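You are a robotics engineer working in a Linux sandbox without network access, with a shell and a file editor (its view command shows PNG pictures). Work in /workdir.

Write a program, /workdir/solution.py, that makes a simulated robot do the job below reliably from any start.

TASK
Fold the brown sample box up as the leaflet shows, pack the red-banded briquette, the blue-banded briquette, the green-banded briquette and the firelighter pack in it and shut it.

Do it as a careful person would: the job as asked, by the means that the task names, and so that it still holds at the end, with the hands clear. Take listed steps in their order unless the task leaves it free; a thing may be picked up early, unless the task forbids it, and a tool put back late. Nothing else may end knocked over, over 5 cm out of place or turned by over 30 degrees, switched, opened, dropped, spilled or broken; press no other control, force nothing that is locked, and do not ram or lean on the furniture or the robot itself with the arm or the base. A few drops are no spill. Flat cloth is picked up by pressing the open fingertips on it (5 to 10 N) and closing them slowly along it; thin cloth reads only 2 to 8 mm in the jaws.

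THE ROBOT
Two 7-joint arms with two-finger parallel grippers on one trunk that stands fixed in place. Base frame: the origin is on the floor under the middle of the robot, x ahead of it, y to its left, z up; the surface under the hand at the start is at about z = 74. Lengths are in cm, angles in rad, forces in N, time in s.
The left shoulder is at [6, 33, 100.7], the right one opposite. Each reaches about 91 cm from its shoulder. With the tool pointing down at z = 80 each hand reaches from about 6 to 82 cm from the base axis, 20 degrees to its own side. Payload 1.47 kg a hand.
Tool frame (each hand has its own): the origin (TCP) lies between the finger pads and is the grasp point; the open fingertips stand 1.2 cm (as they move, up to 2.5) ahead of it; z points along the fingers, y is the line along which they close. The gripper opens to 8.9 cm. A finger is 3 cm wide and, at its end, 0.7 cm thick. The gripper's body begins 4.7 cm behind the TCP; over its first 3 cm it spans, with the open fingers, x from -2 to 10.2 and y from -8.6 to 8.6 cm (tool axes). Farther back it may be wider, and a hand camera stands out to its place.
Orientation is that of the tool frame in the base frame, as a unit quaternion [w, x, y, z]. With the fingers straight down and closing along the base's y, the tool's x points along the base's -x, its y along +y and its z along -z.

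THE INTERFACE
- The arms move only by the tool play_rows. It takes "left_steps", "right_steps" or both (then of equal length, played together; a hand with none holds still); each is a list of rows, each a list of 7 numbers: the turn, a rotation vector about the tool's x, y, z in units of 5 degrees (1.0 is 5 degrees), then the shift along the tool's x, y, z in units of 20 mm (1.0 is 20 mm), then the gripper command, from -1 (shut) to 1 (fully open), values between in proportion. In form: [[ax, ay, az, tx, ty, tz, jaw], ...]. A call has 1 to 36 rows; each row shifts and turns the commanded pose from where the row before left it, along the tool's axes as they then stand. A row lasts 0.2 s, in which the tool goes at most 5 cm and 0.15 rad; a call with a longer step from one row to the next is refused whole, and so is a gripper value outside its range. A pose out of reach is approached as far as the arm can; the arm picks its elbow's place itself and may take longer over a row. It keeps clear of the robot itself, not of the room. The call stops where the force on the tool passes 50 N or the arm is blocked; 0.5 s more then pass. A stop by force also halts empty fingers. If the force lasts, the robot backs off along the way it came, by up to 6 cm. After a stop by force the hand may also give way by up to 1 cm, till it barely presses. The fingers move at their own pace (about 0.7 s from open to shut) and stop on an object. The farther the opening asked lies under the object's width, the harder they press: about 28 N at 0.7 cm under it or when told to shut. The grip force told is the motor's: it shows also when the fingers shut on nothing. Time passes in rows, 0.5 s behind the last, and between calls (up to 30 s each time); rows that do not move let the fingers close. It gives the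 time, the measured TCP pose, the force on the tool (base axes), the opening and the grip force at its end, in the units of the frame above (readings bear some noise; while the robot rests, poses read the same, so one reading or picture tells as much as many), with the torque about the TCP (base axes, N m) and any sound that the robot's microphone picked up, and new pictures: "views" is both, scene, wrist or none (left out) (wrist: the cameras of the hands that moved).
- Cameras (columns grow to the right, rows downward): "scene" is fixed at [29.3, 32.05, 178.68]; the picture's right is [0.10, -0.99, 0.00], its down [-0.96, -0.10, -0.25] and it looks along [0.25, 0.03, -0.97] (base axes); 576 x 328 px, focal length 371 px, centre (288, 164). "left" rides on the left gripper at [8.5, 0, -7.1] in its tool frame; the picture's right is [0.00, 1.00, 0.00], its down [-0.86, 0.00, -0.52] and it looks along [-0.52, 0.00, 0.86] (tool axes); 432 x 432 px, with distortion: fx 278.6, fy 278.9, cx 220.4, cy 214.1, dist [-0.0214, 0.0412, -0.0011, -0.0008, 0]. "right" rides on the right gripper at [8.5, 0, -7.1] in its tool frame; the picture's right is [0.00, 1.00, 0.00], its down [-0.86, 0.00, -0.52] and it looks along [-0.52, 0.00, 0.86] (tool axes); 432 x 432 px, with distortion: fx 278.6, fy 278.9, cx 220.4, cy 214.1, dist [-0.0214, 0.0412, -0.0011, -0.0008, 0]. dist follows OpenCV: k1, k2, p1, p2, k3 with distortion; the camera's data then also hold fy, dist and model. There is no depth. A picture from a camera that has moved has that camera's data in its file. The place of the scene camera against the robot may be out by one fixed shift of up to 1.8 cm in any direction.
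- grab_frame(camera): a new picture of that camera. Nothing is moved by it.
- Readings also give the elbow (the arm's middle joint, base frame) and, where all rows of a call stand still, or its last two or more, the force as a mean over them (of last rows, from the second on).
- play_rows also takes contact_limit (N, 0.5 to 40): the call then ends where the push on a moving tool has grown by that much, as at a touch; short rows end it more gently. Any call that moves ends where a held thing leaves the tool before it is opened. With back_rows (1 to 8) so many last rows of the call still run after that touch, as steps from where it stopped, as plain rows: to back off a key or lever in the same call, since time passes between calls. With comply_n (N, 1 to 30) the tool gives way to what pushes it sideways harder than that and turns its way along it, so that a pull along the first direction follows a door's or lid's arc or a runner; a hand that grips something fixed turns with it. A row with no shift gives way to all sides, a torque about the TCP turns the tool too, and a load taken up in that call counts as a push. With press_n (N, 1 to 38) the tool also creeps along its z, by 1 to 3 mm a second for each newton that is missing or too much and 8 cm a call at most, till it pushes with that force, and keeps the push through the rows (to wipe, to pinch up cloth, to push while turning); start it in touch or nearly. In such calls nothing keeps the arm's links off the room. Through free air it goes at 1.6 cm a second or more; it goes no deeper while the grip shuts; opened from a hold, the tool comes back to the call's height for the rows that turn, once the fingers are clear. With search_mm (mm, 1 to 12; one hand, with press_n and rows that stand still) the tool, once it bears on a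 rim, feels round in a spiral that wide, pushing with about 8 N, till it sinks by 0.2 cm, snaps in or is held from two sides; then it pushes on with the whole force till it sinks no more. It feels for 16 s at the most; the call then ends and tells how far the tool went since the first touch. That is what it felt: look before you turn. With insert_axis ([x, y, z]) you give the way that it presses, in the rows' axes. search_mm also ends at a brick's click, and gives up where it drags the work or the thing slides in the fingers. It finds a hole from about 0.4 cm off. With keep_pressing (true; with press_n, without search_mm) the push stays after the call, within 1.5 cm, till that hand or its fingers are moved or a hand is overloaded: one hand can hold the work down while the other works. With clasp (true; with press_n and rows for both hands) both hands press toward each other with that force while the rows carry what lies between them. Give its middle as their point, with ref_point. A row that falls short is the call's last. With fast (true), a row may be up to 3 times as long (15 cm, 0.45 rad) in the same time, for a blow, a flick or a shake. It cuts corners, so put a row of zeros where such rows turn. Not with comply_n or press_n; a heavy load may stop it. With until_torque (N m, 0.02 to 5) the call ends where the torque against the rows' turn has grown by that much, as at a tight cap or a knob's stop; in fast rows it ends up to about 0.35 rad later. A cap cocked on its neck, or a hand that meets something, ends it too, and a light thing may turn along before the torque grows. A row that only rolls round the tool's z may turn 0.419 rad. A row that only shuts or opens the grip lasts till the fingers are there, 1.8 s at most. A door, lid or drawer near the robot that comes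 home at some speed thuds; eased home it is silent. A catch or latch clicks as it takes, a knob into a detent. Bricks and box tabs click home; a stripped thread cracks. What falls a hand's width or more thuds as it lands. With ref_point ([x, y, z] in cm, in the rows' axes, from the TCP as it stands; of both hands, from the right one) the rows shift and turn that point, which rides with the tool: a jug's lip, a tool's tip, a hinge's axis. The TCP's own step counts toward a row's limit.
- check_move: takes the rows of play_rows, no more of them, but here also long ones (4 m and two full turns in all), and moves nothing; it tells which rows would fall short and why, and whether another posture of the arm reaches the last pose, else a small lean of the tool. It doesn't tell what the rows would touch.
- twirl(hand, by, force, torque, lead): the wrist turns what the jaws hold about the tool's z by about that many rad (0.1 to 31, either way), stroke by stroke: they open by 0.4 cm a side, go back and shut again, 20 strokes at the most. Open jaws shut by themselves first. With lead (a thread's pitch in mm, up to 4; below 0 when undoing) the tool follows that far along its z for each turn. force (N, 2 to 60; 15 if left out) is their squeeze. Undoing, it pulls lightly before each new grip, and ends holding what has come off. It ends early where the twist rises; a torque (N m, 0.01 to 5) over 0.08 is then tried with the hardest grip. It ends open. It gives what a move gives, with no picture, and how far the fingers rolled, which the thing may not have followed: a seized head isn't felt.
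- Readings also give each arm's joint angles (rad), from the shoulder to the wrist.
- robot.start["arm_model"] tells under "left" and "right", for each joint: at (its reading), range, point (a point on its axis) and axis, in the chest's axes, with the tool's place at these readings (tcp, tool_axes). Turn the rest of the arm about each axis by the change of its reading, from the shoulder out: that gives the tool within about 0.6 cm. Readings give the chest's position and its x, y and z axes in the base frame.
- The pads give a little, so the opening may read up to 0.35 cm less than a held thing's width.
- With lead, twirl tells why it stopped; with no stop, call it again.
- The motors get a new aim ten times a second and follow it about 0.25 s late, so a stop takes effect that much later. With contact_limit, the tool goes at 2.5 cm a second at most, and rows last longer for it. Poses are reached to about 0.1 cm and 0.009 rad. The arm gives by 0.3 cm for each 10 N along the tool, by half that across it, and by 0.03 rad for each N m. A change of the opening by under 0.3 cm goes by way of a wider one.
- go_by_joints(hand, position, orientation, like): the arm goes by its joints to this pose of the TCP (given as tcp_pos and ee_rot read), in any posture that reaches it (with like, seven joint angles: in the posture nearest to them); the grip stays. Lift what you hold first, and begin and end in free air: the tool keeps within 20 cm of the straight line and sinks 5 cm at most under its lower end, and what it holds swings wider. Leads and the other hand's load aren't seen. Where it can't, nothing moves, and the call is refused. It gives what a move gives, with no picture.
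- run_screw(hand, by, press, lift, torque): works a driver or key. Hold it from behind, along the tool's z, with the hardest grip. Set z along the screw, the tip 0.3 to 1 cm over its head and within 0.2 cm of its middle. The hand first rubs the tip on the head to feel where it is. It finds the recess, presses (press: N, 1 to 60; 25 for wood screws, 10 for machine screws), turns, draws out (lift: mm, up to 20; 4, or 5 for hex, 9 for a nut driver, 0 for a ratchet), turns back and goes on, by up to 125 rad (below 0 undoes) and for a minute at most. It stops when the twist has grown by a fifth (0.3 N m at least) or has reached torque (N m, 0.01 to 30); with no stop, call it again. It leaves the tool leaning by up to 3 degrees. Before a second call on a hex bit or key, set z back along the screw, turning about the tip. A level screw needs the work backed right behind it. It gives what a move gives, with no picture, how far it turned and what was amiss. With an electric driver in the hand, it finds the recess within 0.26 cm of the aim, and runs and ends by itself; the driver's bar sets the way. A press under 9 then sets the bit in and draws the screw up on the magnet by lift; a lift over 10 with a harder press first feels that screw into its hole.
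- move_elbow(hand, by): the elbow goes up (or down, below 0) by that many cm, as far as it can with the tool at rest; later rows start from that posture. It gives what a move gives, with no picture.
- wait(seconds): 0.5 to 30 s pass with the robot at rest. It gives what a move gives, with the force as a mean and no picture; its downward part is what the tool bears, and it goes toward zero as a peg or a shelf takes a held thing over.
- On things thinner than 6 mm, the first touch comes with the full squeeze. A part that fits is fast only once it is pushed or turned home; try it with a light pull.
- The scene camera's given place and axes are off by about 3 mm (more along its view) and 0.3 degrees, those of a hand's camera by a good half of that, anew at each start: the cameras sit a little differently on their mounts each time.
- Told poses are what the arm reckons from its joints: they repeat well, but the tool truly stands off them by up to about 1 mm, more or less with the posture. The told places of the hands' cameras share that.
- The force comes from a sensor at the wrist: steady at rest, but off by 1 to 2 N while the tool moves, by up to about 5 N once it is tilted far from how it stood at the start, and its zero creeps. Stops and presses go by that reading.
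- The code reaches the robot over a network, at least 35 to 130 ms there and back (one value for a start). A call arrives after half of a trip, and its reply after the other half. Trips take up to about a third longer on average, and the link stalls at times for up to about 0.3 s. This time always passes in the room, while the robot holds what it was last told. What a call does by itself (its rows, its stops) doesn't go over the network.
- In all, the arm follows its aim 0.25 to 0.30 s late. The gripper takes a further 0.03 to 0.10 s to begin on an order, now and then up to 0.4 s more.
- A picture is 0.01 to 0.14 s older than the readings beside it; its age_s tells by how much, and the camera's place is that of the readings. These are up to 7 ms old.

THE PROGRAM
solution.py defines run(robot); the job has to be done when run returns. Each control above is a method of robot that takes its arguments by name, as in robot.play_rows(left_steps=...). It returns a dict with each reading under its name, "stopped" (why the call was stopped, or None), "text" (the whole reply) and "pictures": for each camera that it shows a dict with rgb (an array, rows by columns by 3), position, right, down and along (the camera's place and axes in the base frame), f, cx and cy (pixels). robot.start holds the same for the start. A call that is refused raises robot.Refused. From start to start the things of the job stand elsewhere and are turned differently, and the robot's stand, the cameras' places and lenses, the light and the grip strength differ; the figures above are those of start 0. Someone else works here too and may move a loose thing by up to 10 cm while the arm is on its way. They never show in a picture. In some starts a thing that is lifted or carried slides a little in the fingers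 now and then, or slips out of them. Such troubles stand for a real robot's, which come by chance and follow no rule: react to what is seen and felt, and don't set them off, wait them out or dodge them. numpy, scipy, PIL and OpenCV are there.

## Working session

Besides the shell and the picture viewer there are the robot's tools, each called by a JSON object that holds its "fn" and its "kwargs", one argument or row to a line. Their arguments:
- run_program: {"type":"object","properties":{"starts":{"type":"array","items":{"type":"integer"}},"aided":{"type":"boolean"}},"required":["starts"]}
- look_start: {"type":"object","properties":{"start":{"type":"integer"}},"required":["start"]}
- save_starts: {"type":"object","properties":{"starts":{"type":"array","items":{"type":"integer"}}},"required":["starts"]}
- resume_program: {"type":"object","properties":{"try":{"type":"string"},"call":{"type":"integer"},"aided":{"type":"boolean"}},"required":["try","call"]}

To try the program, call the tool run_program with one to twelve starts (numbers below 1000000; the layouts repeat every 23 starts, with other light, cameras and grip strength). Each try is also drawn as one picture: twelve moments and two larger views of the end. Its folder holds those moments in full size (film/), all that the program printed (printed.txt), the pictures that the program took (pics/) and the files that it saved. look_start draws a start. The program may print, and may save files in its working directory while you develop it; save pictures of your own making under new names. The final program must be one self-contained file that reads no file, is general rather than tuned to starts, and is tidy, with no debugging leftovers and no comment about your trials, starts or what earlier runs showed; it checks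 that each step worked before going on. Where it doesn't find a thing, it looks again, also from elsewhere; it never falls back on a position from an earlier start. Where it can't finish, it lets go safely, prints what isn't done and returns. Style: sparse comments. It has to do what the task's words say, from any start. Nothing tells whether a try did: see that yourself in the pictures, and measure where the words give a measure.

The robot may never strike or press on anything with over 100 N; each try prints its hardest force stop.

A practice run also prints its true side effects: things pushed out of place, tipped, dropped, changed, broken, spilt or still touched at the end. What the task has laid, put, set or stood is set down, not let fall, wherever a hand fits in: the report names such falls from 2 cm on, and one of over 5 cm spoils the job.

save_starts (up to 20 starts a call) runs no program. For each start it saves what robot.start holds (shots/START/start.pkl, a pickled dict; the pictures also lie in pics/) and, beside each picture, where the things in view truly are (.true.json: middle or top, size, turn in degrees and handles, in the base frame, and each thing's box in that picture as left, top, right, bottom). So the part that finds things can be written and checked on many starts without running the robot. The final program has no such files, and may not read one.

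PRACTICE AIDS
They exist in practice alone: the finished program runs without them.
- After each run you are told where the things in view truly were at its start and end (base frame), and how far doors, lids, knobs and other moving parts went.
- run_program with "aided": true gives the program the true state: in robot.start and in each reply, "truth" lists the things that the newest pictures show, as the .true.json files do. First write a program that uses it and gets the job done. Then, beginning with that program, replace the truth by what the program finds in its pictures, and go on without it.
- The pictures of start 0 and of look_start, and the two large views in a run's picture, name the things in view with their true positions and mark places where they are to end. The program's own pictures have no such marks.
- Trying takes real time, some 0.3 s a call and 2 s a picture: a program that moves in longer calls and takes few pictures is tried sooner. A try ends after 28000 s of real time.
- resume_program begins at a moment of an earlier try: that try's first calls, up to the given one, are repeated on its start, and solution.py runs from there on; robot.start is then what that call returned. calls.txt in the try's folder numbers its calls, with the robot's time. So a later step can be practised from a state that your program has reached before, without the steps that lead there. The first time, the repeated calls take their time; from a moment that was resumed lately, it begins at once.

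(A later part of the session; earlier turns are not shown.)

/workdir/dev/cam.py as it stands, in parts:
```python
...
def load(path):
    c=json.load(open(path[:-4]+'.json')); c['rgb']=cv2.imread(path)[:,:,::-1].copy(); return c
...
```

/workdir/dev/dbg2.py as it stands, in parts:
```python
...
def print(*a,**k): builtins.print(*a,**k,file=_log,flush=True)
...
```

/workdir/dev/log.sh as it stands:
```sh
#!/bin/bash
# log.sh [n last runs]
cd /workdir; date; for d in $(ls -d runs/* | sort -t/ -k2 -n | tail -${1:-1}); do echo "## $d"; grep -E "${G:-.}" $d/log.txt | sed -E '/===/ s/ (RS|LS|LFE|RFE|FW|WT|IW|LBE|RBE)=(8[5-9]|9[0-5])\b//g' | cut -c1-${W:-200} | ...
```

```bash
cd /workdir && cat src/e_job.py
```

```text
class Job(Hands):
    """The steps of the leaflet. Panels are lifted from beneath, where they stand out over the table's edge."""

    def station(self, name):
        front, right, _ = self.table.origin
        x, y, yaw = {"sides": (3.7, 18.5, -90), "front": (np.clip(48 - front, 9, 13.5), min(18.5, 14 - right), -90),
                     "wings": (21.2, 18.5, 90), "pack": (max(49.5 - front, 9), 17.5, 90)}[name]
        return Place(*self.table.point(x, y, 0)[:2], self.table.yaw + yaw)

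    def is_at(self, name, along, across=1.5, twist=2.5):
        goal = self.station(name)
        u, v, _ = goal.local(self.box.origin)
        return abs(v) < along and abs(u) < across and abs(wrap(self.box.yaw - goal.yaw)) < twist

    def overhangs(self, box, slack=0.0):
        """Whether the front corners of both sides stand out over the table's edge as they should."""
        corners = [self.table.local(box.point(15 * s, -7, 0)) for s in SIDE]
        return abs(self.table.local(box.origin)[1] - 18.5) < 1.5 + slack and all(
            abs(corner[0] + 3.3) < 0.6 + slack for corner in corners) and abs(wrap(box.yaw - self.table.yaw + 90)) < 10

    def next_drag(self, box):
        """The point to draw and the place that the blank will reach: drawn off its middle, it turns."""
        goal = self.station("sides")
        twist, middle = wrap(goal.yaw - box.yaw), box.point(MIDDLE)
        shift = (self.table.point(14, 25, 0) if abs(twist) > 45 else goal.point(MIDDLE)) - middle
        shift, spin = shift * min(1, 12 / np.linalg.norm(shift)), np.radians(np.clip(twist, -32, 32))
        plans = []
        for where in block((-4, 0, 4), range(-8, 23, 2), (0,)):
            lever = np.cross(UP, box.way(where - MIDDLE)) / 14 ** 2
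            move = shift + lever * 35 ** 2 * (spin - lever @ shift) / (1 + 35 ** 2 * lever @ lever)
            yaw = box.yaw + np.degrees(lever @ move)
            place = Place(*(middle + move - turn(UP, yaw) @ MIDDLE)[:2], yaw)
            ends = box.point(where), place.point(where)
            if all(self.table.local(p)[0] > 7.5 and np.linalg.norm(p[:2] - SHOULDER["left"]) < 67 for p in ends):
                cost = np.sum((move - shift) ** 2) + (35 * (lever @ move - spin)) ** 2 + np.linalg.norm(lever)
                plans.append((cost, where, place))
        if not plans:
            raise Trouble("the blank is out of reach")
        return min(plans, key=lambda plan: plan[0])[1:]

    def route(self):
        """Places of the blank on its way to the table's edge."""
        places = [self.box]
        while len(places) < 40 and not self.overhangs(places[-1]):
            a, b = places[-1], self.next_drag(places[-1])[1]
            places += [Place(*p) for p in np.linspace((*a.origin[:2], a.yaw), (*b.origin[:2], b.yaw), 4)[1:]]
        return places

    def make_room(self):
        """Sets aside the things that the blank would run into; tells whether there were any."""
        for name in ITEMS:
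            if name not in self.items:
                self.find(name)
        swept = [shape for place in self.route()[2:] for shape in solids(place, {})]
        room = clearance(swept)
        names = [name for name, place in self.items.items() if room(footprint(place)) < 0.3]
        for name in names:
            free = clearance(swept + [footprint(place) for other, place in self.items.items() if other != name])
            spots = [Place(*self.table.point(x, y, 0)[:2], 0) for x in range(8, 30, 4) for y in range(42, 74, 2)]
            spots = [spot for spot in spots if free(footprint(spot)) > 3]
            if not spots:
                raise Trouble("there is no room to turn the blank")
            if not self.still_carried():
                self.locate(name)
                self.pick(name)
            self.put(min(spots, key=lambda spot: np.linalg.norm(spot.origin - self.items[name].origin)), 0)
        return bool(names)

    def lay_out(self, slack=0.0):
        """Brings the blank to the table's edge, its front overhanging."""
        for _ in range(16):
            if self.overhangs(self.box, slack):
                return
            self.park("right")
            if not self.make_room():
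                self.drag(*self.next_drag(self.box))
            self.look("left", 0, 5, height=26)
        raise Trouble("the blank does not follow the fingers")

    def measure(self, hand):
        self.lay_out(1.0)
        self.park(next(other for other in HANDS if other != hand))
        self.calibrate(hand)

    def enter(self, hand, goal):
        """Goes in along the fingers, beside the edge of a panel."""
        p, R, width = goal
        self.arms.travel(hand, (p - 4.5 * R[:, 2], R, width), 10)
        self.arms.ease(hand, goal)

    def fold_side(self, s):
        worker, holder = sided(s)
        self.lay_out(0.4)
        self.park(worker)
        self.press(holder, vec(-4.5 * s, 2, CARD), self.box.tool(-UP, (-s, 0, 0)), 15, OPEN)
        self.look(worker, 16 * s, 2, width=0)
        if not self.overhangs(self.box, 0.75):
            raise Trouble("the blank has moved")
        side = Flap(self.box, (10.15 * s, -7, CARD / 2), (s, 0, 0), 4.92, (0, 1, 0))

        def at(t, clear=0.0):
            return side.finger(t, ramp(t, (70, 30), (140, 15)), ramp(t, (60, 2.3), (100, 1.2)), ramp(t, (60, 0), (110, 7)), clear)

        self.enter(worker, at(0, 0.7))
        self.arms.move(worker, *[at(t, -0.2 * (t < 60)) for t in (*range(0, 31, 5), *range(37, 136, 7), *range(140, 181, 5))], step=0.9)
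        self.arms.rest(worker, 4)
        self.folds.update({f"{SIDE[s]} side": 85, f"{SIDE[s]} front ear": -37, f"{SIDE[s]} back ear": -37})
        self.arms.move(worker, at(150), at(130), at(110), (at(100)[0] + self.box.way(2.5 * s, 0, 3), None), step=1.5)
        self.check(worker, 14 * s, 2, f"{SIDE[s]} side", 85, 72)

    def hold_side(self, s):
        """Pinches a side and slides the box in from the table's edge, where both hands reach round it."""
        holder, worker = sided(s)
        if self.holding[holder] != "side":
            self.park(worker)
            self.release(holder)
            self.look(holder, 6 * s, 2)
            self.pinch(holder, "side", (10.15 * s, 3.5), (0, 1, 0), 5.5, (1.25 * s, 0, 0))
        if not self.is_at("front", 1.2):
            goal = self.station("front")
            self.carry(holder, goal, wrap(goal.yaw - self.box.yaw), press_n=3)

    def fold_ear(self, s, end):
        worker, name = sided(s)[0], f"{SIDE[s]} {'back' if end > 0 else 'front'} ear"
        self.hold_side(-s)
        self.look(worker, 14 * s, 2, width=0)
        box, side = self.box, np.clip(self.folds[f"{SIDE[s]} side"], 75, 85)
        crease, flat, inward = vec(s * cos(side), 0, sin(side)), vec(0, end, 0), vec(-s * sin(side), 0, cos(side))

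        def at(t, lift=0.0):
            along, back = flat * cos(t) + inward * sin(t), flat * sin(t) - inward * cos(t)
            behind = 1.5 * abs(sin(t)) + 1.1 * abs(cos(t)) + CARD / 2
            where = (10.15 * s, 7.07 * end, CARD / 2) + 3.8 * along + behind * back + (lift + ramp(t, (0, 2.6), (60, 1.2))) * crease
            return box.pose(where, box.tool(-crease, (0, 1, 0)), TIP, 0)

        start = np.clip(self.folds[name] - 8, -50, -20)
        self.arms.travel(worker, at(start, 4), 10)
        self.arms.ease(worker, at(start))
        self.arms.move(worker, *[at(t) for t in (*range(-20, 150, 10), 150, 150, 150)], step=1)
        self.arms.rest(worker, 2)
        self.folds[name] = 77
        self.arms.move(worker, at(125), at(100), at(85), at(75, 5.5), step=1.5)
        self.check(worker, 14 * s, 2, name, 77, 55)

    def roll_front_wall(self):
        """Raises the front wall, rolls its top over the ears and clamps the inner wall against it."""
        self.hold_side(-1)
        self.look("right", 12, -2, width=0)
        arms, box, camera = self.arms, self.box, (-1, 0, 0)
        wall, held = Flap(box, (0, -7.4, CARD / 2), (0, -1, 0), 10.2, camera), arms.pose("left")[0]

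        def lift(t, clear):
            return wall.finger(t, ramp(t, (60, 30), (90, 10)), 2.3, ramp(t, (60, 2), (85, -5)), clear)

        def roll(t):
            top = min(0.8 * t, 88)
            inner = Flap(box, (0, -7.4 + 0.67 * sin(top), 5.07 + 0.67 * cos(top)), UP, 4.6, camera, (0, 1, 0))
            return inner.finger(t, ramp(t, (0, 80), (60, 90)), 1.2, -5)

        def tool(tilt):
            return box.tool((0, sin(tilt), -cos(tilt)), camera)

        def jaws(t, tilt, width=None, radius=3.3):
            v, z = -6.73 + radius * sin(t) - CARD / 2 * cos(t), 5.07 + radius * cos(t) + CARD / 2 * sin(t)
            width = width or (v + 7.6) / cos(tilt)
            return box.pose((5, v, z), tool(tilt), (0, width / 2, tip_reach(width)), width)

        def clamp(v, tilt, z, width=0.0):
            return box.pose((5, v, z), tool(tilt), TIP, width)

        self.enter("right", lift(0, 0.8))
        arms.move("right", *[lift(t, -0.25 * (t < 60)) for t in range(0, 96, 5)], step=1)
        self.folds.update({"front wall": 55, "wall top": 45})
        arms.move("right", *[roll(t) for t in (*range(15, 90, 8), *range(90, 121, 5), 120, 120, 110, 100, 90)], step=0.4)
        box = self.box = Place(*(box.origin + arms.pose("left")[0] - held)[:2], box.yaw)
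        arms.move("right", *[jaws(90, 0, width) for width in np.arange(0.5, 5.6, 0.5)])
        arms.move("right", jaws(90, 15, 5.5), jaws(90, 25, 5.5), jaws(95, 25),
                  *[jaws(t, ramp(t, (110, 25), (155, 0)), None, ramp(t, (100, 3.5), (150, 4.3))) for t in range(100, 157, 7)],
                  step=0.4, spin=4)
        arms.move("right", *[clamp(-6.6, -8, 0.25, 2.2)] * 2, step=0.3, spin=3)
        for v, tilt, z in [(-7.5, -8, 0.45), *[(-7.4, tilt, 0.85) for tilt in (-3, 2, 7, 12)]] * 3:
            arms.move("right", *[clamp(v, tilt, z)] * 3, step=0.3, spin=3)
            if arms.width("right") < 1.1:
                break
        else:
            raise Trouble("the inner wall did not go home")
        arms.rest("right", 2, width=3)
        arms.move("right", clamp(-8.9, 12, 7, 3), box.pose((14, -7, 10), tool(0)))
        walls = ("front wall", "wall top", "inner wall", "left side", "right side", "left front ear", "right front ear")
        self.folds.update(dict.fromkeys(walls, 90))
        self.fast.update(walls)

    def press_wall_top(self, u, force):
        self.press("right", vec(u, -7.1, 5.3), self.box.tool(-UP, (1, 0, 0)), force)

    def lock_tabs(self):
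        self.hold_side(-1)
        self.look("right", 12, 0)
        for u, force in ((5.3, 18), (5.3, 28), (9, 28)):
            self.press_wall_top(u, force)
            if self.arms.heard.count("click") >= 2:
                return
        raise Trouble("the tabs did not click home")

    def set_back_ear(self, s):
        """Squeezes a back ear against its side, so that it stays square and the back wall passes it."""
        worker, name = sided(s)[0], f"{SIDE[s]} back ear"
        if s > 0:
            self.release("right")
            self.hold_side(-1)
        elif not self.holding["right"]:
            self.look("right", 12, 0)
            self.press_wall_top(5.3, 16)
        self.release(worker)
        self.look(worker, 14 * s, 2)

        def at(v, z, width, out=0.4):
            return self.box.pose((s * (10.3 + out - width / 2), v, z), self.box.tool(-UP, (0, 1, 0)), (0, 0, tip_reach(width)), width)

        self.arms.travel(worker, at(10.8, 6.5, 3.5), 10)
        self.arms.ease(worker, at(10.8, 2.4, 3.5))
        self.arms.move(worker, at(3, 2.4, 3.5), *[at(3, 2.4, width, 0.05) for width in (3, 2.5, 2, *[1.5] * 6)], step=1.2)
        self.arms.move(worker, *[at(3, 2.4, width) for width in (2.5, 3.5, 4.5, 4.5)], at(3, 7, 4.5), step=1.5)
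        self.check(worker, 14 * s, 2, name, 91, 80)
        self.fast.add(name)

    def bring(self, name):
        """Carries the box by its front wall, the lid lifted and swinging round to the right."""
        goal = self.station(name)
        for _ in range(4):
            self.park("right")
            if self.holding["left"] != "front wall":
                self.look("left", 0, 2)
                self.pinch("left", "front wall", (0, -7.07), (-1, 0, 0), 4)
            if not self.is_at(name, 0.3, 0.5, 1.0):
                self.carry("left", goal, wrap(goal.yaw - self.box.yaw + 90) - 90, 12, carrying=True)
            self.look("right", -16, 6, width=0)
            if self.is_at(name, 0.7):
                return
        raise Trouble("the box does not follow the hand")

    def hook(self, t, edge, radius, depth, clear=0.0):
        """The waypoint for the right fingertip under the edge of the lid, with the back wall at this angle."""
        tilt = ramp(t, (30, 48), (60, 60))
        R = self.box.tool((sin(tilt), 0, -cos(tilt)), (0, -1, 0))
        corner = TIP + (1.5, 1.2 * np.sign(R[2, 1]), -depth)
        return self.box.pose((-edge - clear, 7.4 + radius * cos(t), radius * sin(t)), R, corner, 0)

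    def raise_back_wall(self, name):
        """Tips the box so that a finger gets under the lid, and swings the back wall up."""
        self.bring(name)
        arms, box, edge = self.arms, self.box, 9.85 if "left wing" in self.folds else 13.5
        (p, R), front = arms.pose("left"), box.point(0, -7.55, 0)

        def tipped(angle):
            tilt = turn(box.way(1, 0, 0), angle)
            return front + tilt @ (p - front) + min(0.5, angle / 10) * UP, tilt @ R

        def at(t, clear=0.0):
            return self.hook(t, edge, 9.2, ramp(t, (30, 3.2), (60, 2.5)), clear)

        arms.travel("right", at(30, 4), 16)
        arms.move("left", tipped(6), tipped(12), step=1, carrying=True)
        arms.ease("right", at(30))
        arms.move("left", tipped(6), tipped(0), step=1, spin=3)
        arms.rest("left", 7, press_n=14, keep_pressing=True)
        self.folds["back wall"] = 33
        arms.move("right", *[at(t) for t in (*range(35, 96, 5), 96, 96, 96, 89, 82, 75)], at(70, 1.5), at(70, 4.5), step=2)
        self.check("right", -16, 8, "back wall", 33, 15)

    def hold_lid(self, hand):
        """Lays the lid down on the table again and holds it there."""
        u, start = -5 if hand == "right" else 5.5, self.folds["back wall"] + 12

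        def at(t):
            where = u, 7.4 + 10 * cos(t) - 0.6 * sin(t), CARD + 10 * sin(t) + 0.6 * cos(t)
            return self.box.pose(where, self.box.tool((ramp(t, (0, 0), (40, -0.07 * u)), 0, -1), (np.sign(u), 0, 0)), TIP, 0)

        self.release(hand)
        self.arms.travel(hand, at(start + 15), 20)
        self.arms.move(hand, *[at(t) for t in np.linspace(start, 0, int(start / 7) + 2)], step=1.5)
        self.holding[hand], self.folds["back wall"] = "lid", 0
        self.fast.add("back wall")
        self.arms.rest(hand, 9, press_n=22, keep_pressing=True)

    def ready_lid(self, s):
        """One hand holds the lid down and the other, on this side of the box, looks at it."""
        worker, holder = sided(-s)
        if not self.is_at("wings", 0.9, 2.5, 3):
            self.bring("wings")
        if self.holding[holder] != "lid":
            if self.holding[worker] == "lid":
                self.park(worker)
            self.hold_lid(holder)
        self.release(worker)
        self.look(worker, 16 * s, 14, width=0)
        return worker

    def fold_wing(self, s):
        worker, name = self.ready_lid(s), f"{SIDE[s]} wing"
        wing = Flap(self.box, (9.68 * s, 23.5, CARD / 2), (s, 0, 0), 4.15, (0, -1, 0))

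        def at(t, clear=0.0):
            return wing.finger(t, ramp(t, (70, 30), (140, 15)), ramp(t, (60, 2.2), (100, 1.1)), ramp(t, (60, 0), (110, 4.7)), clear)

        self.enter(worker, at(0, 0.7))
        self.arms.move(worker, *[at(t, -0.2 * (t < 60)) for t in (*range(0, 61, 6), *range(67, 136, 8), 142, 150, 158, 165)], step=0.9)
        self.arms.move(worker, *[at(170)] * 6)
        self.folds[name] = 89
        self.arms.move(worker, *[at(t) for t in (150, 130, 110, 90)], (at(80)[0] + self.box.way(2 * s, 0, 3), None), step=1.5)
        self.check(worker, 14 * s, 16, name, 90, 75)
        self.folds[name] = 90
        self.fast.add(name)

    def fold_flap(self):
        worker = self.ready_lid(-1)
        flap = Flap(self.box, (-6.2, 26.18, CARD / 2), (0, 1, 0), 3.97, (1, 0, 0))

        def at(t, clear=0.0):
            return flap.finger(t, ramp(t, (90, 24), (140, 15)), ramp(t, (60, 2.2), (100, 1.1)), 0, clear)

        self.enter(worker, at(0, 0.7))
        self.arms.move(worker, *[at(t, -0.2 * (t < 60)) for t in (*range(0, 61, 6), *range(67, 148, 8), 153, 153, 153)], step=0.9)
        self.folds["flap"] = 66
        self.arms.move(worker, *[at(t) for t in (128, 108, 88, 68)], (at(55)[0] + self.box.way(0, 1, 4), None), step=1.5)
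        self.arms.shift(worker, self.box.way(-14, 0, 0))
        self.check(worker, -16, 18, "flap", 66, 50)

    def in_box(self, name):
        if name not in self.items or name == self.carried:
            return False
        u, v, _ = np.abs(self.box.local(self.items[name].origin))
        return u < 9 and v < 5.5

    def look_inside(self):
        return self.note_items(self.look("left", 0, -2, height=24, width=OPEN))

    def pack(self, name):
        """Lays a thing in the widest gap, rolling its neighbour aside to make room for the fingers."""
        self.park("right")
        self.release("left")
        if not self.still_carried():
            self.locate(name)
            if self.in_box(name):
                return
            self.pick(name)
        middles = sorted(self.box.local(self.items[other].origin)[0] for other in ITEMS if self.in_box(other))
        gaps = list(zip([-11.5] + middles, middles + [11.5]))
        count = int(np.argmax([high - low for low, high in gaps]))
        entry = min(gaps[count][0] + 5.1, gaps[count][1] - 5.1)
        sweep = min(-6.4 + 3.9 * count - entry, -0.01) if count else 0
        self.arms.travel("left", (self.box.point(20, 0.2, 9.5), downward(self.box.yaw - 90)), 9.5, carrying=True)
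        self.put(Place(*self.box.point(entry, 0.2, 0)[:2], self.box.yaw - 90), CARD, sweep)
        if name not in self.look_inside() or not self.in_box(name):
            raise Trouble(f"the {name} is not seen in the box")

    def shut(self):
        """Swings the lid over against the left hand, which then tucks the flap in."""
        self.release("left")
        self.look_inside()
        arms, box = self.arms, self.box
        corners = vec(*[(x, s * y, z) for x in (-1.5, 1.5) for s in (-1, 1) for y, z in ((0.6, 0), (1.2, -1.05))])

        def stop(clear):
            return box.pose((-2, -7.6 - clear, 4), box.tool((0, sin(20), -cos(20)), (0, -1, 0)), (-1.5, 0, 1.2), OPEN)

        def tuck(v):
            return box.pose((-0.5, v, 5.55), box.tool(-UP, (0, -1, 0)), (-1.5, 0, 1.2), OPEN)

        def back(t, clear=0.0):
            return self.hook(t, 9.85, ramp(t, (30, 9.2), (70, 12.9)), ramp(t, (30, 3.2), (60, 2.8)), clear)

        def lid(t, depth=0.0):
            along, tilt, out = ramp(t, (23, 5.5), (90, 8)), ramp(t, (40, 52), (70, 60)), vec(0, sin(t), cos(t))
            R = box.tool((sin(tilt), 0, -cos(tilt)), (0, -1, 0))
            off = CARD / 2 - depth - np.min(corners @ R.T @ box.way(out))
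            return box.pose((-7, 7.4 - along * cos(t), 5.07 + along * sin(t)) + off * out, R, TIP, 0)

        arms.travel("left", stop(1.5), 10)
        arms.move("left", stop(0), step=1)
        arms.travel("right", back(22, 4), 16)
        arms.ease("right", back(22))
        arms.move("right", *[back(t) for t in range(27, 86, 5)], step=2.2)
        self.folds.update({"back wall": 90, "lid": 90, "flap": 90})
        arms.move("right", *[lid(t) for t in (*range(90, 29, -5), 26, 23, 23)], step=0.6)
        arms.move("left", stop(1), tuck(-9.8), step=2)
        arms.move("left", tuck(-6.1), tuck(-6.1), step=0.3)
        for angles, v in (((20, 17, 15), -6.2), ((13, 11, 9), -6.7), ((6, 3), -7.5)):
            if stopped := arms.play({"right": arms.path("right", [lid(t) for t in angles], 0.3), "left": arms.path("left", [tuck(v)])}):
                raise Trouble(stopped)
        arms.shift("left", box.way(0, -2, 1), step=1)
        arms.move("right", lid(0), *[lid(0, 0.8)] * 4, step=0.2)
        arms.shift("right", 9 * UP, step=1)
        self.park("left")
        self.check("right", -14, 0, "lid", 90, 85, yaw=-90, height=17, width=OPEN)

    def steps(self):
        return [("laying out the blank", self.lay_out), *[("measuring the blank", partial(self.measure, hand)) for hand in HANDS],
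                *[(f"the {SIDE[s]} side", partial(self.fold_side, s)) for s in (1, -1)],
                *[(f"the {SIDE[s]} {word} ear", partial(self.fold_ear, s, end))
                  for s in (-1, 1) for end, word in ((1, "back"), (-1, "front"))],
                ("the front wall", self.roll_front_wall), ("the tabs", self.lock_tabs),
                *[(f"squaring the {SIDE[s]} back ear", partial(self.set_back_ear, s)) for s in (1, -1)],
                ("the back wall", partial(self.raise_back_wall, "wings")),
                *[(f"the {SIDE[s]} wing", partial(self.fold_wing, s)) for s in (1, -1)], ("the flap", self.fold_flap),
                ("raising the lid", partial(self.raise_back_wall, "pack")),
                *[(f"packing the {name}", partial(self.pack, name)) for name in ITEMS], ("shutting the lid", self.shut)]

    def attempt(self, step):
        """Does a step; after trouble, takes the hands away, looks at the box and begins that step again."""
        for tries in range(4):
            try:
                if tries:
                    self.withdraw()
                    self.look("left", 0, 4, [name for name in self.folds if name not in self.fast], height=27)
                return step()
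            except (Trouble, self.arms.robot.Refused) as trouble:
                reason = str(trouble)
                print("Trouble:", reason)
        raise Trouble(reason)


def run(robot):
    job = Job(robot)
    todo = job.steps()
    try:
        job.survey()
        while todo:
            job.attempt(todo[0][1])
            del todo[0]
    except (Trouble, robot.Refused) as trouble:
        print(f"Stopped: {trouble}. Not done: {', '.join(title for title, _ in todo)}.")
    if job.table:
        with suppress(Trouble, robot.Refused):
            job.withdraw()
```

```bash
cd /workdir && cat dev/dbg2.py && ls runs | tail -20
```

```text
import builtins, pickle, time, warnings
warnings.simplefilter('ignore')
_log=open('log.txt','w')
np.set_printoptions(precision=2, suppress=True, linewidth=200)
def print(*a,**k): builtins.print(*a,**k,file=_log,flush=True)
SH={'right side':'RS','left side':'LS','right front ear':'RFE','left front ear':'LFE','right back ear':'RBE','left back ear':'LBE','front wall':'FW','wall top':'WT','inner wall':'IW','back wall':'BW','lid':'LID','lid flap':'FLAP','left lid wing':'LW','right lid wing':'RW'}
MY={**SH,'flap':'FLAP','left wing':'LW','right wing':'RW'}
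TR={}; JOB=[None]; OLD={}
def clock(): return f"{JOB[0].arms.last['clock']:.0f}s"
def truebox():
    b=TR.get('brown sample box')
    if not b: return None
    A=[(0,0)];B=[b['centre'][:2]]
    return Place(*b['centre'][:2],b['yaw'])
def tr(tag='',all=False):
    a=JOB[0].arms; o=[]; b=TR.get('brown sample box')
    if b: o.append(f"box({b['centre'][0]},{b['centre'][1]},{b['yaw']:.0f}"+(f" tilt{b['tilt']}" if b['tilt'] else '')+')')
    for k,v in SH.items():
        t=TR.get('brown sample box '+k)
        if t and abs(t['now']-(0 if all else OLD.get(v,0)))>=2.5: o.append(f"{v}={t['now']:.0f}"); OLD[v]=t['now']
    for h in HANDS:
        f=a.force(h)
        if np.linalg.norm(f)>2: o.append(h[0]+'F'+str(np.round(f@JOB[0].box.R if JOB[0].box else f).astype(int)))
    print(clock(),tag,' '.join(o))
_note=Arms.note
def note(self,reply):
    _note(self,reply)
    for t in reply.get('truth',[]):
        o=TR.get(t['name'])
        if o and t['name'] in ITEMS and JOB[0].carried!=t['name'] and np.linalg.norm(np.subtract(o['centre'],t['centre']))>1: print(clock(),'   MOVED',t['name'],o['centre'],t['centre'])
        TR[t['name']]=t
    m=re.findall(r'[^.\n]*(?:lick|hud|rack|sound|hear)[^.\n]*',reply['text'])
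    if m or (reply['stopped'] and 'as much as was asked' not in reply['stopped']): print('   >>',(reply['stopped'] or '')[:110],m)
Arms.note=note
_play=Arms.play
def play(self,paths,*x,**o):
    s=_play(self,paths,*x,**o)
    f=sys._getframe(1)
    while f.f_code.co_name in ('move','shift','rest','ease','touch'): f=f.f_back
    if VERBOSE and f.f_code.co_name not in ('travel','release','go'): tr(f'    {f.f_code.co_name}:{f.f_lineno} '+'+'.join(h[0]+f' w{self.width(h):.1f}' for h in paths)+(' STOP' if s else '')+(' short!' if re.search('short|meet',self.last['text']) else ''))
    if s and 'short' in s:
        print('   SHORT',s,'|',self.last['text'][-200:].replace('\n',' | '))
        for h,p in paths.items():
            print('   ',h,self.pose(h)[0],np.degrees(self.last[h+'_joint angles']).round(),'goal',p[-1][0])
            try: print('   CHECK',self.robot.check_move(**{h+'_steps':self.rows(h,p[-1:])})['text'][:300])
            except Exception as e: print(e)
    return s
import sys
Arms.play=play
_st=Arms.straighten
def st(self,hand,p,R):
    q=self.joints(hand); t=self.last['clock']; _st(self,hand,p,R); miss=np.linalg.norm(p-self.pose(hand)[0])
    if self.last['clock']-t>3.5 or miss>.5: print('   straighten',hand,np.degrees(q).round(),'->',np.degrees(self.joints(hand)).round(),f"{self.last['clock']-t:.1f}s miss {miss:.1f}")
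Arms.straighten=st
_F=Fit.__init__; LASTFIT=[None]
def F(self,*a,**k):
    _F(self,*a,**k)
    if LASTFIT[0] is None or self.hits>LASTFIT[0].hits: LASTFIT[0]=self
Fit.__init__=F
def state(j): return dict(table=j.table and (*j.table.origin[:2],j.table.yaw),box=j.box and (*j.box.origin[:2],j.box.yaw),white=j.white is not None and j.white.tolist(),folds=j.folds,fast=sorted(j.fast),items={k:(*p.origin[:2],p.yaw) for k,p in j.items.items()},mounts={h:m.tolist() for h,m in j.mounts.items()},holding=j.holding,carried=j.carried,gap=j.arms.gap,pressed=j.arms.pressed,clicks=j.arms.heard.count('click'),clock=j.arms.last['clock'])
import json
def dump(o): return json.dumps(o,default=float)
_fit=Sight.fit; N=[0]
def fit(self,shot,creases=()):
    LASTFIT[0]=None; before=state(self); before=json.loads(dump(before)); t=time.time(); ok=_fit(self,shot,creases); f=LASTFIT[0]; tb=truebox(); N[0]+=1
    e='' if tb is None else np.r_[tb.local(f.box.origin)[:2],wrap(f.box.yaw-tb.yaw)]
    fo=' '.join(f"{MY[k]}={v:.0f}"+(f"/{TR[q]['now']:.0f}" if (q:='brown sample box '+{v:k for k,v in SH.items()}[MY[k]]) in TR else '') for k,v in f.folds.items() if k not in self.fast)
    print(clock(),f'  fit#{N[0]}','OK' if ok else 'UNSURE',self.table.local(f.box.origin)[:2].round(1),round(f.box.yaw,1),'err',e,f.hits,round(f.share,2),fo,f'{time.time()-t:.1f}s' if time.time()-t>1.5 else '')
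    ok2,jpg=cv2.imencode('.png',np.asarray(shot.data['rgb'],np.uint8))
    pickle.dump(dict(data={k:v for k,v in shot.data.items() if k!='rgb'},png=jpg,clear=np.packbits(shot.clear),mount=shot.mount,before=before,after=json.loads(dump(state(self))),creases=list(creases),truth=dict(TR)),open(f'fit{N[0]}.pkl','wb'))
    return ok
Sight.fit=fit
_ni=Sight.note_items
def ni(self,shot):
    s=_ni(self,shot)
    print(clock(),'  items',*[n[:3]+(str(np.r_[self.items[n].local(vec(*TR[n]['centre']))[:2],wrap(self.items[n].yaw-TR[n]['yaw'],180)].round(1)) if n in TR else '')+(f'@{self.box.local(self.items[n].origin)[:2].round(1)}' if self.in_box(n) else '') for n in ITEMS if n in s])
    return s
Sight.note_items=ni
def run(robot):
    job=JOB[0]=Job(robot); todo=job.steps(); first=0
    for t in robot.start.get('truth',[]): TR[t['name']]=t
    try:
        if STATE:
            S=min(STATE,key=lambda s:abs(s['clock']-robot.start['clock'])); first=S['step']; job.table,job.box=Place(*S['table']),Place(*S['box']); job.white=vec(*S['white']); job.folds,job.fast=S['folds'],set(S['fast'])
            job.items={k:Place(*p) for k,p in S['items'].items()}; job.holding,job.carried=S['holding'],S['carried']; job.arms.gap,job.arms.pressed=S['gap'],S['pressed']; job.arms.heard='click '*S['clicks']
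            for h in HANDS: job.mounts[h][:]=S['mounts'][h]
        else:
            job.survey(); print('table',job.table.origin[:2],job.table.yaw,'box',job.box.origin[:2],job.box.yaw)
        for k,(title,step) in list(enumerate(todo))[first:LAST+1]:
            open('states.txt','a').write(dump({**state(job),'step':k})+'\n')
            tr(f'=== {k} {title}',True)
            job.attempt(step)
            if k==2: print('mounts',*job.mounts.values(),'table',job.table.origin[:2],job.table.yaw)
        open('states.txt','a').write(dump({**state(job),'step':k+1})+'\n')
        tr('=== DONE',True)
    except (Trouble,robot.Refused) as t:
        tr(f'=== GAVE UP {t}',True)
    if LAST>=len(todo)-1: 
        with suppress(Trouble): job.withdraw()
        tr('end',True)
042_start0
042_start10
042_start3
043_start5
044_start0
044_start15
044_start21
044_start9
045_start0
045_start12
046_start0
047_start12
048_start0
049_start0
050_start122
050_start148
050_start172
050_start198
050_start24
050_start72
```

```bash
cd /workdir && python3 - <<'P'
import json,glob
for s in range(23):
    f=glob.glob(f'shots/{s}/pics/*scene.true.json')
    if not f: print(s,'none'); continue
    d=json.load(open(f[0]))
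    if s==0: print(json.dumps(d)[:2500])
P
cat dev/roll.py
```

```text
{"time_s": 0.0, "things": [{"name": "brown sample box", "centre": [54.4, 17.7, 74.1], "size": [20.3, 14.8, 0.3], "yaw": -95.0, "tilt": 0, "foot_top_z": [74.0, 74.3], "box": [307, 142, 385, 205]}, {"name": "red-banded briquette", "centre": [46.5, 36.4, 75.7], "size": [9.5, 3.5, 3.5], "yaw": -24.0, "tilt": 0, "foot_top_z": [74.0, 77.5], "box": [266, 176, 292, 209]}, {"name": "brown sample box inside", "top": [54.5, 17.6, 74.3], "size": [17.6, 11.1], "yaw": -95.0}, {"name": "blue-banded briquette", "centre": [53.5, 46.6, 75.7], "size": [9.5, 3.5, 3.5], "yaw": -35.0, "tilt": 0, "foot_top_z": [74.0, 77.5], "box": [231, 149, 261, 180]}, {"name": "green-banded briquette", "centre": [66.3, 36.1, 75.7], "size": [9.5, 3.5, 3.5], "yaw": -9.0, "tilt": 0, "foot_top_z": [74.0, 77.5], "box": [277, 109, 297, 142]}, {"name": "firelighter pack", "centre": [70.2, 46.2, 75.3], "size": [9.0, 3.6, 2.6], "yaw": -40.0, "tilt": 0, "foot_top_z": [74.0, 76.6], "box": [239, 96, 270, 126]}, {"name": "brown sample box right front ear", "centre": [43.3, 6.0, 74.1], "handles": [[41.1, 6.6, 74.1]], "moves": "turns", "axis": [0.09, 1.0, 0.0], "pivot": [46.2, 5.7, 74.1], "now": -0.0, "shut_open": [90.0, 0.0], "box": [377, 204, 395, 227]}, {"name": "brown sample box right side", "centre": [53.2, 5.1, 74.1], "moves": "turns", "axis": [-1.0, 0.09, 0.0], "pivot": [53.5, 7.5, 74.1], "now": 0.0, "shut_open": [90.0, 0.0], "box": [379, 156, 402, 207]}, {"name": "brown sample box front wall", "centre": [44.5, 18.5, 74.1], "moves": "turns", "axis": [0.09, 1.0, 0.0], "pivot": [47.0, 18.3, 74.1], "now": -0.0, "shut_open": [90.0, 0.0], "box": [304, 191, 379, 223]}, {"name": "brown sample box wall top", "centre": [41.7, 18.8, 74.1], "moves": "turns",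 "axis": [0.09, 1.0, 0.0], "pivot": [42.1, 18.8, 74.1], "now": -0.0, "shut_open": [90.0, 0.0], "box": [305, 209, 375, 224]}, {"name": "brown sample box inner wall", "centre": [39.0, 19.0, 74.1], "handles": [[37.4, 19.2, 74.1]], "moves": "turns", "axis": [0.09, 1.0, 0.0], "pivot": [41.4, 18.8, 74.1], "now": -0.0, "shut_open": [90.0, 0.0], "box": [303, 211, 375, 241]}, {"name": "brown sample box right back ear", "centre": [63.0, 4.2, 74.1], "handles": [[65.1, 4.5, 74.1]], "moves": "turns", "axis": [-0.09, -1.0, 0.0], "pivot": [60.3, 4.4, 74.1], "now": 0.0, "shut_open": [90.0, 0.0], "box": [386, 138, 403, 159]}, {"name": "brown sample box back wall", "centre": [64.2, 16.8, 74.1], "moves": "turns", "axis": [-0.09, -1.0, 0.0], "pivot": [61.7, 17.0, 74.1], "now": -
exec(open('/workdir/dev/v6.py').read())
L=pickle.load(open('/workdir/tmp/lay.pkl','rb'))
for k,(c,b,yaw,items) in L.items():
    j=Job.__new__(Job); j.table=Place(*c,0); j.box=Place(*b,yaw)
    r=j.route(); P=np.concatenate([j.table.local(np.concatenate(solids(p,{}))) for p in r]); 
    near=P[(P[:,0]>15)&(P[:,0]<38)]
    room=clearance([s for p in r[2:] for s in solids(p,{})])
    cl=[room(footprint(Place(*xy,a))) for xy,a in items]
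    print(k,'drags',(len(r)-1)//3,'minY',P[:,1].min().round(1),'near shirts',near[:,1].min().round(1),'maxY',P[:,1].max().round(1),'maxx',(P[:,0].max()+c[0]).round(),'items',np.round(min(cl),1),' '.join(f"({j.table.local(p.origin)[0]:.0f},{j.table.local(p.origin)[1]:.0f},{p.yaw:.0f})" for p in r[::3]))
```

```bash
cd /workdir && cat dev/vf.py dev/v6.py; ls runs/050_start24 | grep -v fit | head -20; ls runs/050_start24 | grep -c fit; cat runs/050_start24/printed.txt | tail -5; G='=== (18|19|2|DONE|GAVE)|Trouble|items|MOVED|>>' T=50 W=170 dev/log.sh 6 | sed -n '/start24/,/start72/p'
```

```text
exec(open('/workdir/dev/v6.py').read())
import os
d0=glob.glob(f'/workdir/runs/{sys.argv[1]}*')[0]; ims=[]
for n in sys.argv[2:]:
    s,d=loadfit(f'{d0}/fit{n}.pkl'); st=d['before']; j=Sight.__new__(Sight); j.table=Place(*st['table']); j.box=Place(*st['box']); j.folds=st['folds']; j.fast=set(st['fast'])|set(os.environ.get('FAST','').split(',')); j.holding=st['holding']
    F=[]; _i=Fit.__init__
    def init(self,*a,**k): _i(self,*a,**k); F.append(self)
    Fit.__init__=init; ok=j.fit(s,d['creases']); Fit.__init__=_i; f=max(F,key=lambda f:f.hits)
    b=d['truth'].get('brown sample box'); e=b and np.r_[Place(*b['centre'][:2],b['yaw']).local(f.box.origin)[:2],wrap(f.box.yaw-b['yaw'])]
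    print(n,ok,f.hits,round(f.share,2),'err',e,'doubt',getattr(f,'doubt',None),{k:round(v) for k,v in f.folds.items() if k not in j.fast})
    ims.append(draw(s,f.box,f.folds,1.0 if len(sys.argv)>5 else 1.3,1.2))
save(ims,3)
import pickle,json,sys,glob,warnings; warnings.simplefilter('ignore')
for f in sorted(glob.glob('/workdir/src/*.py')): exec(open(f).read())
sys.path.insert(0,'/workdir/dev'); from cam import load
np.set_printoptions(precision=3,suppress=True,linewidth=200)
def mk(path,mount,w=8.9):
    c=load(path)
    for k in ('position','right','down','along'): c[k]=np.array(c[k])
    fr=np.array([c['right'],c['down'],c['along']]); T=np.array([[0,1,0],[-.857,0,-.515],[-.515,0,.857]]); R=fr.T@T; p=c['position']-R@(8.5,0,-7.1)
    s=Shot(c,mount); s.hide([p+k@R.T for k in gripper(w,False)]); return s
def wood(s,t): s.hide([t.points(block((x, x + 10), (-16, 0.3), (0,))) for x in range(-20, 60, 10)])
def draw(shot,box,folds,sc=1.5,gain=1):
    im=cv2.resize(np.clip(shot.rgb*gain,0,255).astype(np.uint8),None,fx=sc,fy=sc,interpolation=cv2.INTER_CUBIC); m=cv2.resize(np.uint8(shot.clear),None,fx=sc,fy=sc)
    im[m==0]=im[m==0]*.6+(0,0,60)
    r=Rim(shot,box,folds); r.match(box,folds,3); px=shot.project(box.points(r.points(folds)))
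    ok=r.found&(np.linalg.norm(px-r.edges,axis=1)<1.2)
    for p,o,v,f in zip(px,ok,r.visible,r.found):
        if v: cv2.circle(im,tuple(np.int32((p+.5)*sc*8-4)),10,(0,255,0) if o else (255,255,0) if f else (255,0,0),-1,cv2.LINE_AA,3)
    return im
def loadfit(path):
    d=pickle.load(open(path,'rb')); c=dict(d['data'],rgb=cv2.imdecode(d['png'],1)); s=Shot(c,np.array(d['mount'])); s.clear=np.unpackbits(d['clear'])[:432*432].reshape(432,432)>0; return s,d
def save(ims,cols):
    ims=ims+[ims[0]*0]*(-len(ims)%cols); cv2.imwrite('/workdir/tmp/m.png',np.vstack([np.hstack(ims[k:k+cols]) for k in range(0,len(ims),cols)])[...,::-1])
calls.txt
film
film.png
log.txt
pics
printed.txt
solution.py
states.txt
53
## runs/050_start24
2s   items red[-0.3  0.1  0. ] blu[-0.3 -0.  -1. ] gre[-0.2  0.4  1. ] fir[-0.5 -0.1  7. ]
50s === 2 measuring the blank box(38.0,9.5,-90)
   >> stopped in row 18 (right hand): the held thing left the tool; the commanded pose is now the measured one []
   >> stopped in row 7 (right hand): the force on the tool changed by as much as was asked; the commanded pose now l ['heard: click, click']
723s === 18 packing the red-banded briquette box(49.9,8.4,90) BW=33 FLAP=60 LW=91 RW=90 lF[ 1 -2 13]
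738s   items red[0.3 0.  2. ] blu[ 11.3 -10.8 -85. ]
763s   items red[0.3 0.  2. ]@[-6.6 -0. ]
763s === 19 packing the blue-banded briquette box(49.6,8.2,90) BW=33 FLAP=60 LW=91 RW=90
769s   items
774s   items blu[ 0.  -0.1  1. ]
778s   items blu[0.2 0.  1. ]
806s   items red[0.2 0.2 3. ]@[-6.9 -0.1] blu[0.2 0.  0. ]@[-1.5  0.2]
806s === 20 packing the green-banded briquette box(49.6,7.4,90) BW=32 FLAP=60 LW=91 RW=90
812s   items gre[0.2 0.  1. ]
830s    MOVED blue-banded briquette [49.5, 5.9, 76.0] [49.5, 3.6, 76.0]
841s   items red[ 0.2  0.2 12. ]@[-7.6 -0.1] blu[-0.2 -0.1 -8. ]@[-3.9  0.2] gre[ 0.3 -0.   0. ]@[1.4 0.2]
841s === 21 packing the firelighter pack box(49.6,7.4,90) BW=32 FLAP=60 LW=91 RW=90
847s   items fir[ 0.4  0.1 -0.4]
   >> stopped in row 1 (left hand): the held thing left the tool; the commanded pose is now the measured one []
Trouble: stopped in row 1 (left hand): the held thing left the tool; the commanded pose is now the measured one
876s   items fir[ 0.4  0.1 -1. ]
879s   items blu[-19.  -15.5 -90. ] fir[-0.5  0.  -1. ]
897s    MOVED red-banded briquette [49.8, 0.0, 76.1] [49.8, -2.8, 76.0]
897s    MOVED blue-banded briquette [49.5, 3.5, 76.0] [49.5, 0.6, 76.0]
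897s    MOVED green-banded briquette [49.6, 8.7, 76.0] [49.6, 4.1, 76.0]
907s   items red[0.3 0.4 3. ]@[-8.9  0. ] blu[ 0.2  0.1 11. ]@[-5.   0.1] gre[-0.2 -0.1 -9. ]@[-1.5  0.1] fir[ 0.6 -0.1  0. ]@[3.7 0.2]
907s === 22 shutting the lid box(49.7,4.8,89) BW=32 FLAP=60 LW=91 RW=90
911s   items red[0.2 0.3 9. ]@[-8.7 -0.1] blu[ 0.2  0.1 11. ]@[-4.9  0.1] gre[-0.2 -0.1 -9. ]@[-1.3  0.1] fir[-0.6  0.   0. ]@[3.7 0.2]
Trouble: the lid stands at 39 degrees
976s   items red[0.3 0.4 9. ]@[-8.5 -0. ] blu[ 0.2  0.1 11. ]@[-4.7  0.1] gre[-0.1 -0.1 -7. ]@[-1.2  0.1] fir[-0.5  0.1 -1. ]@[3.8 0.2]
Trouble: the lid stands at 55 degrees
1042s   items
Trouble: the lid stands at 55 degrees
1106s   items
Trouble: the lid stands at 58 degrees
1159s === GAVE UP the lid stands at 58 degrees box(49.6,5.3,90) BW=88 LID=95 FLAP=85 LW=88 RW=90
## runs/050_start72
```

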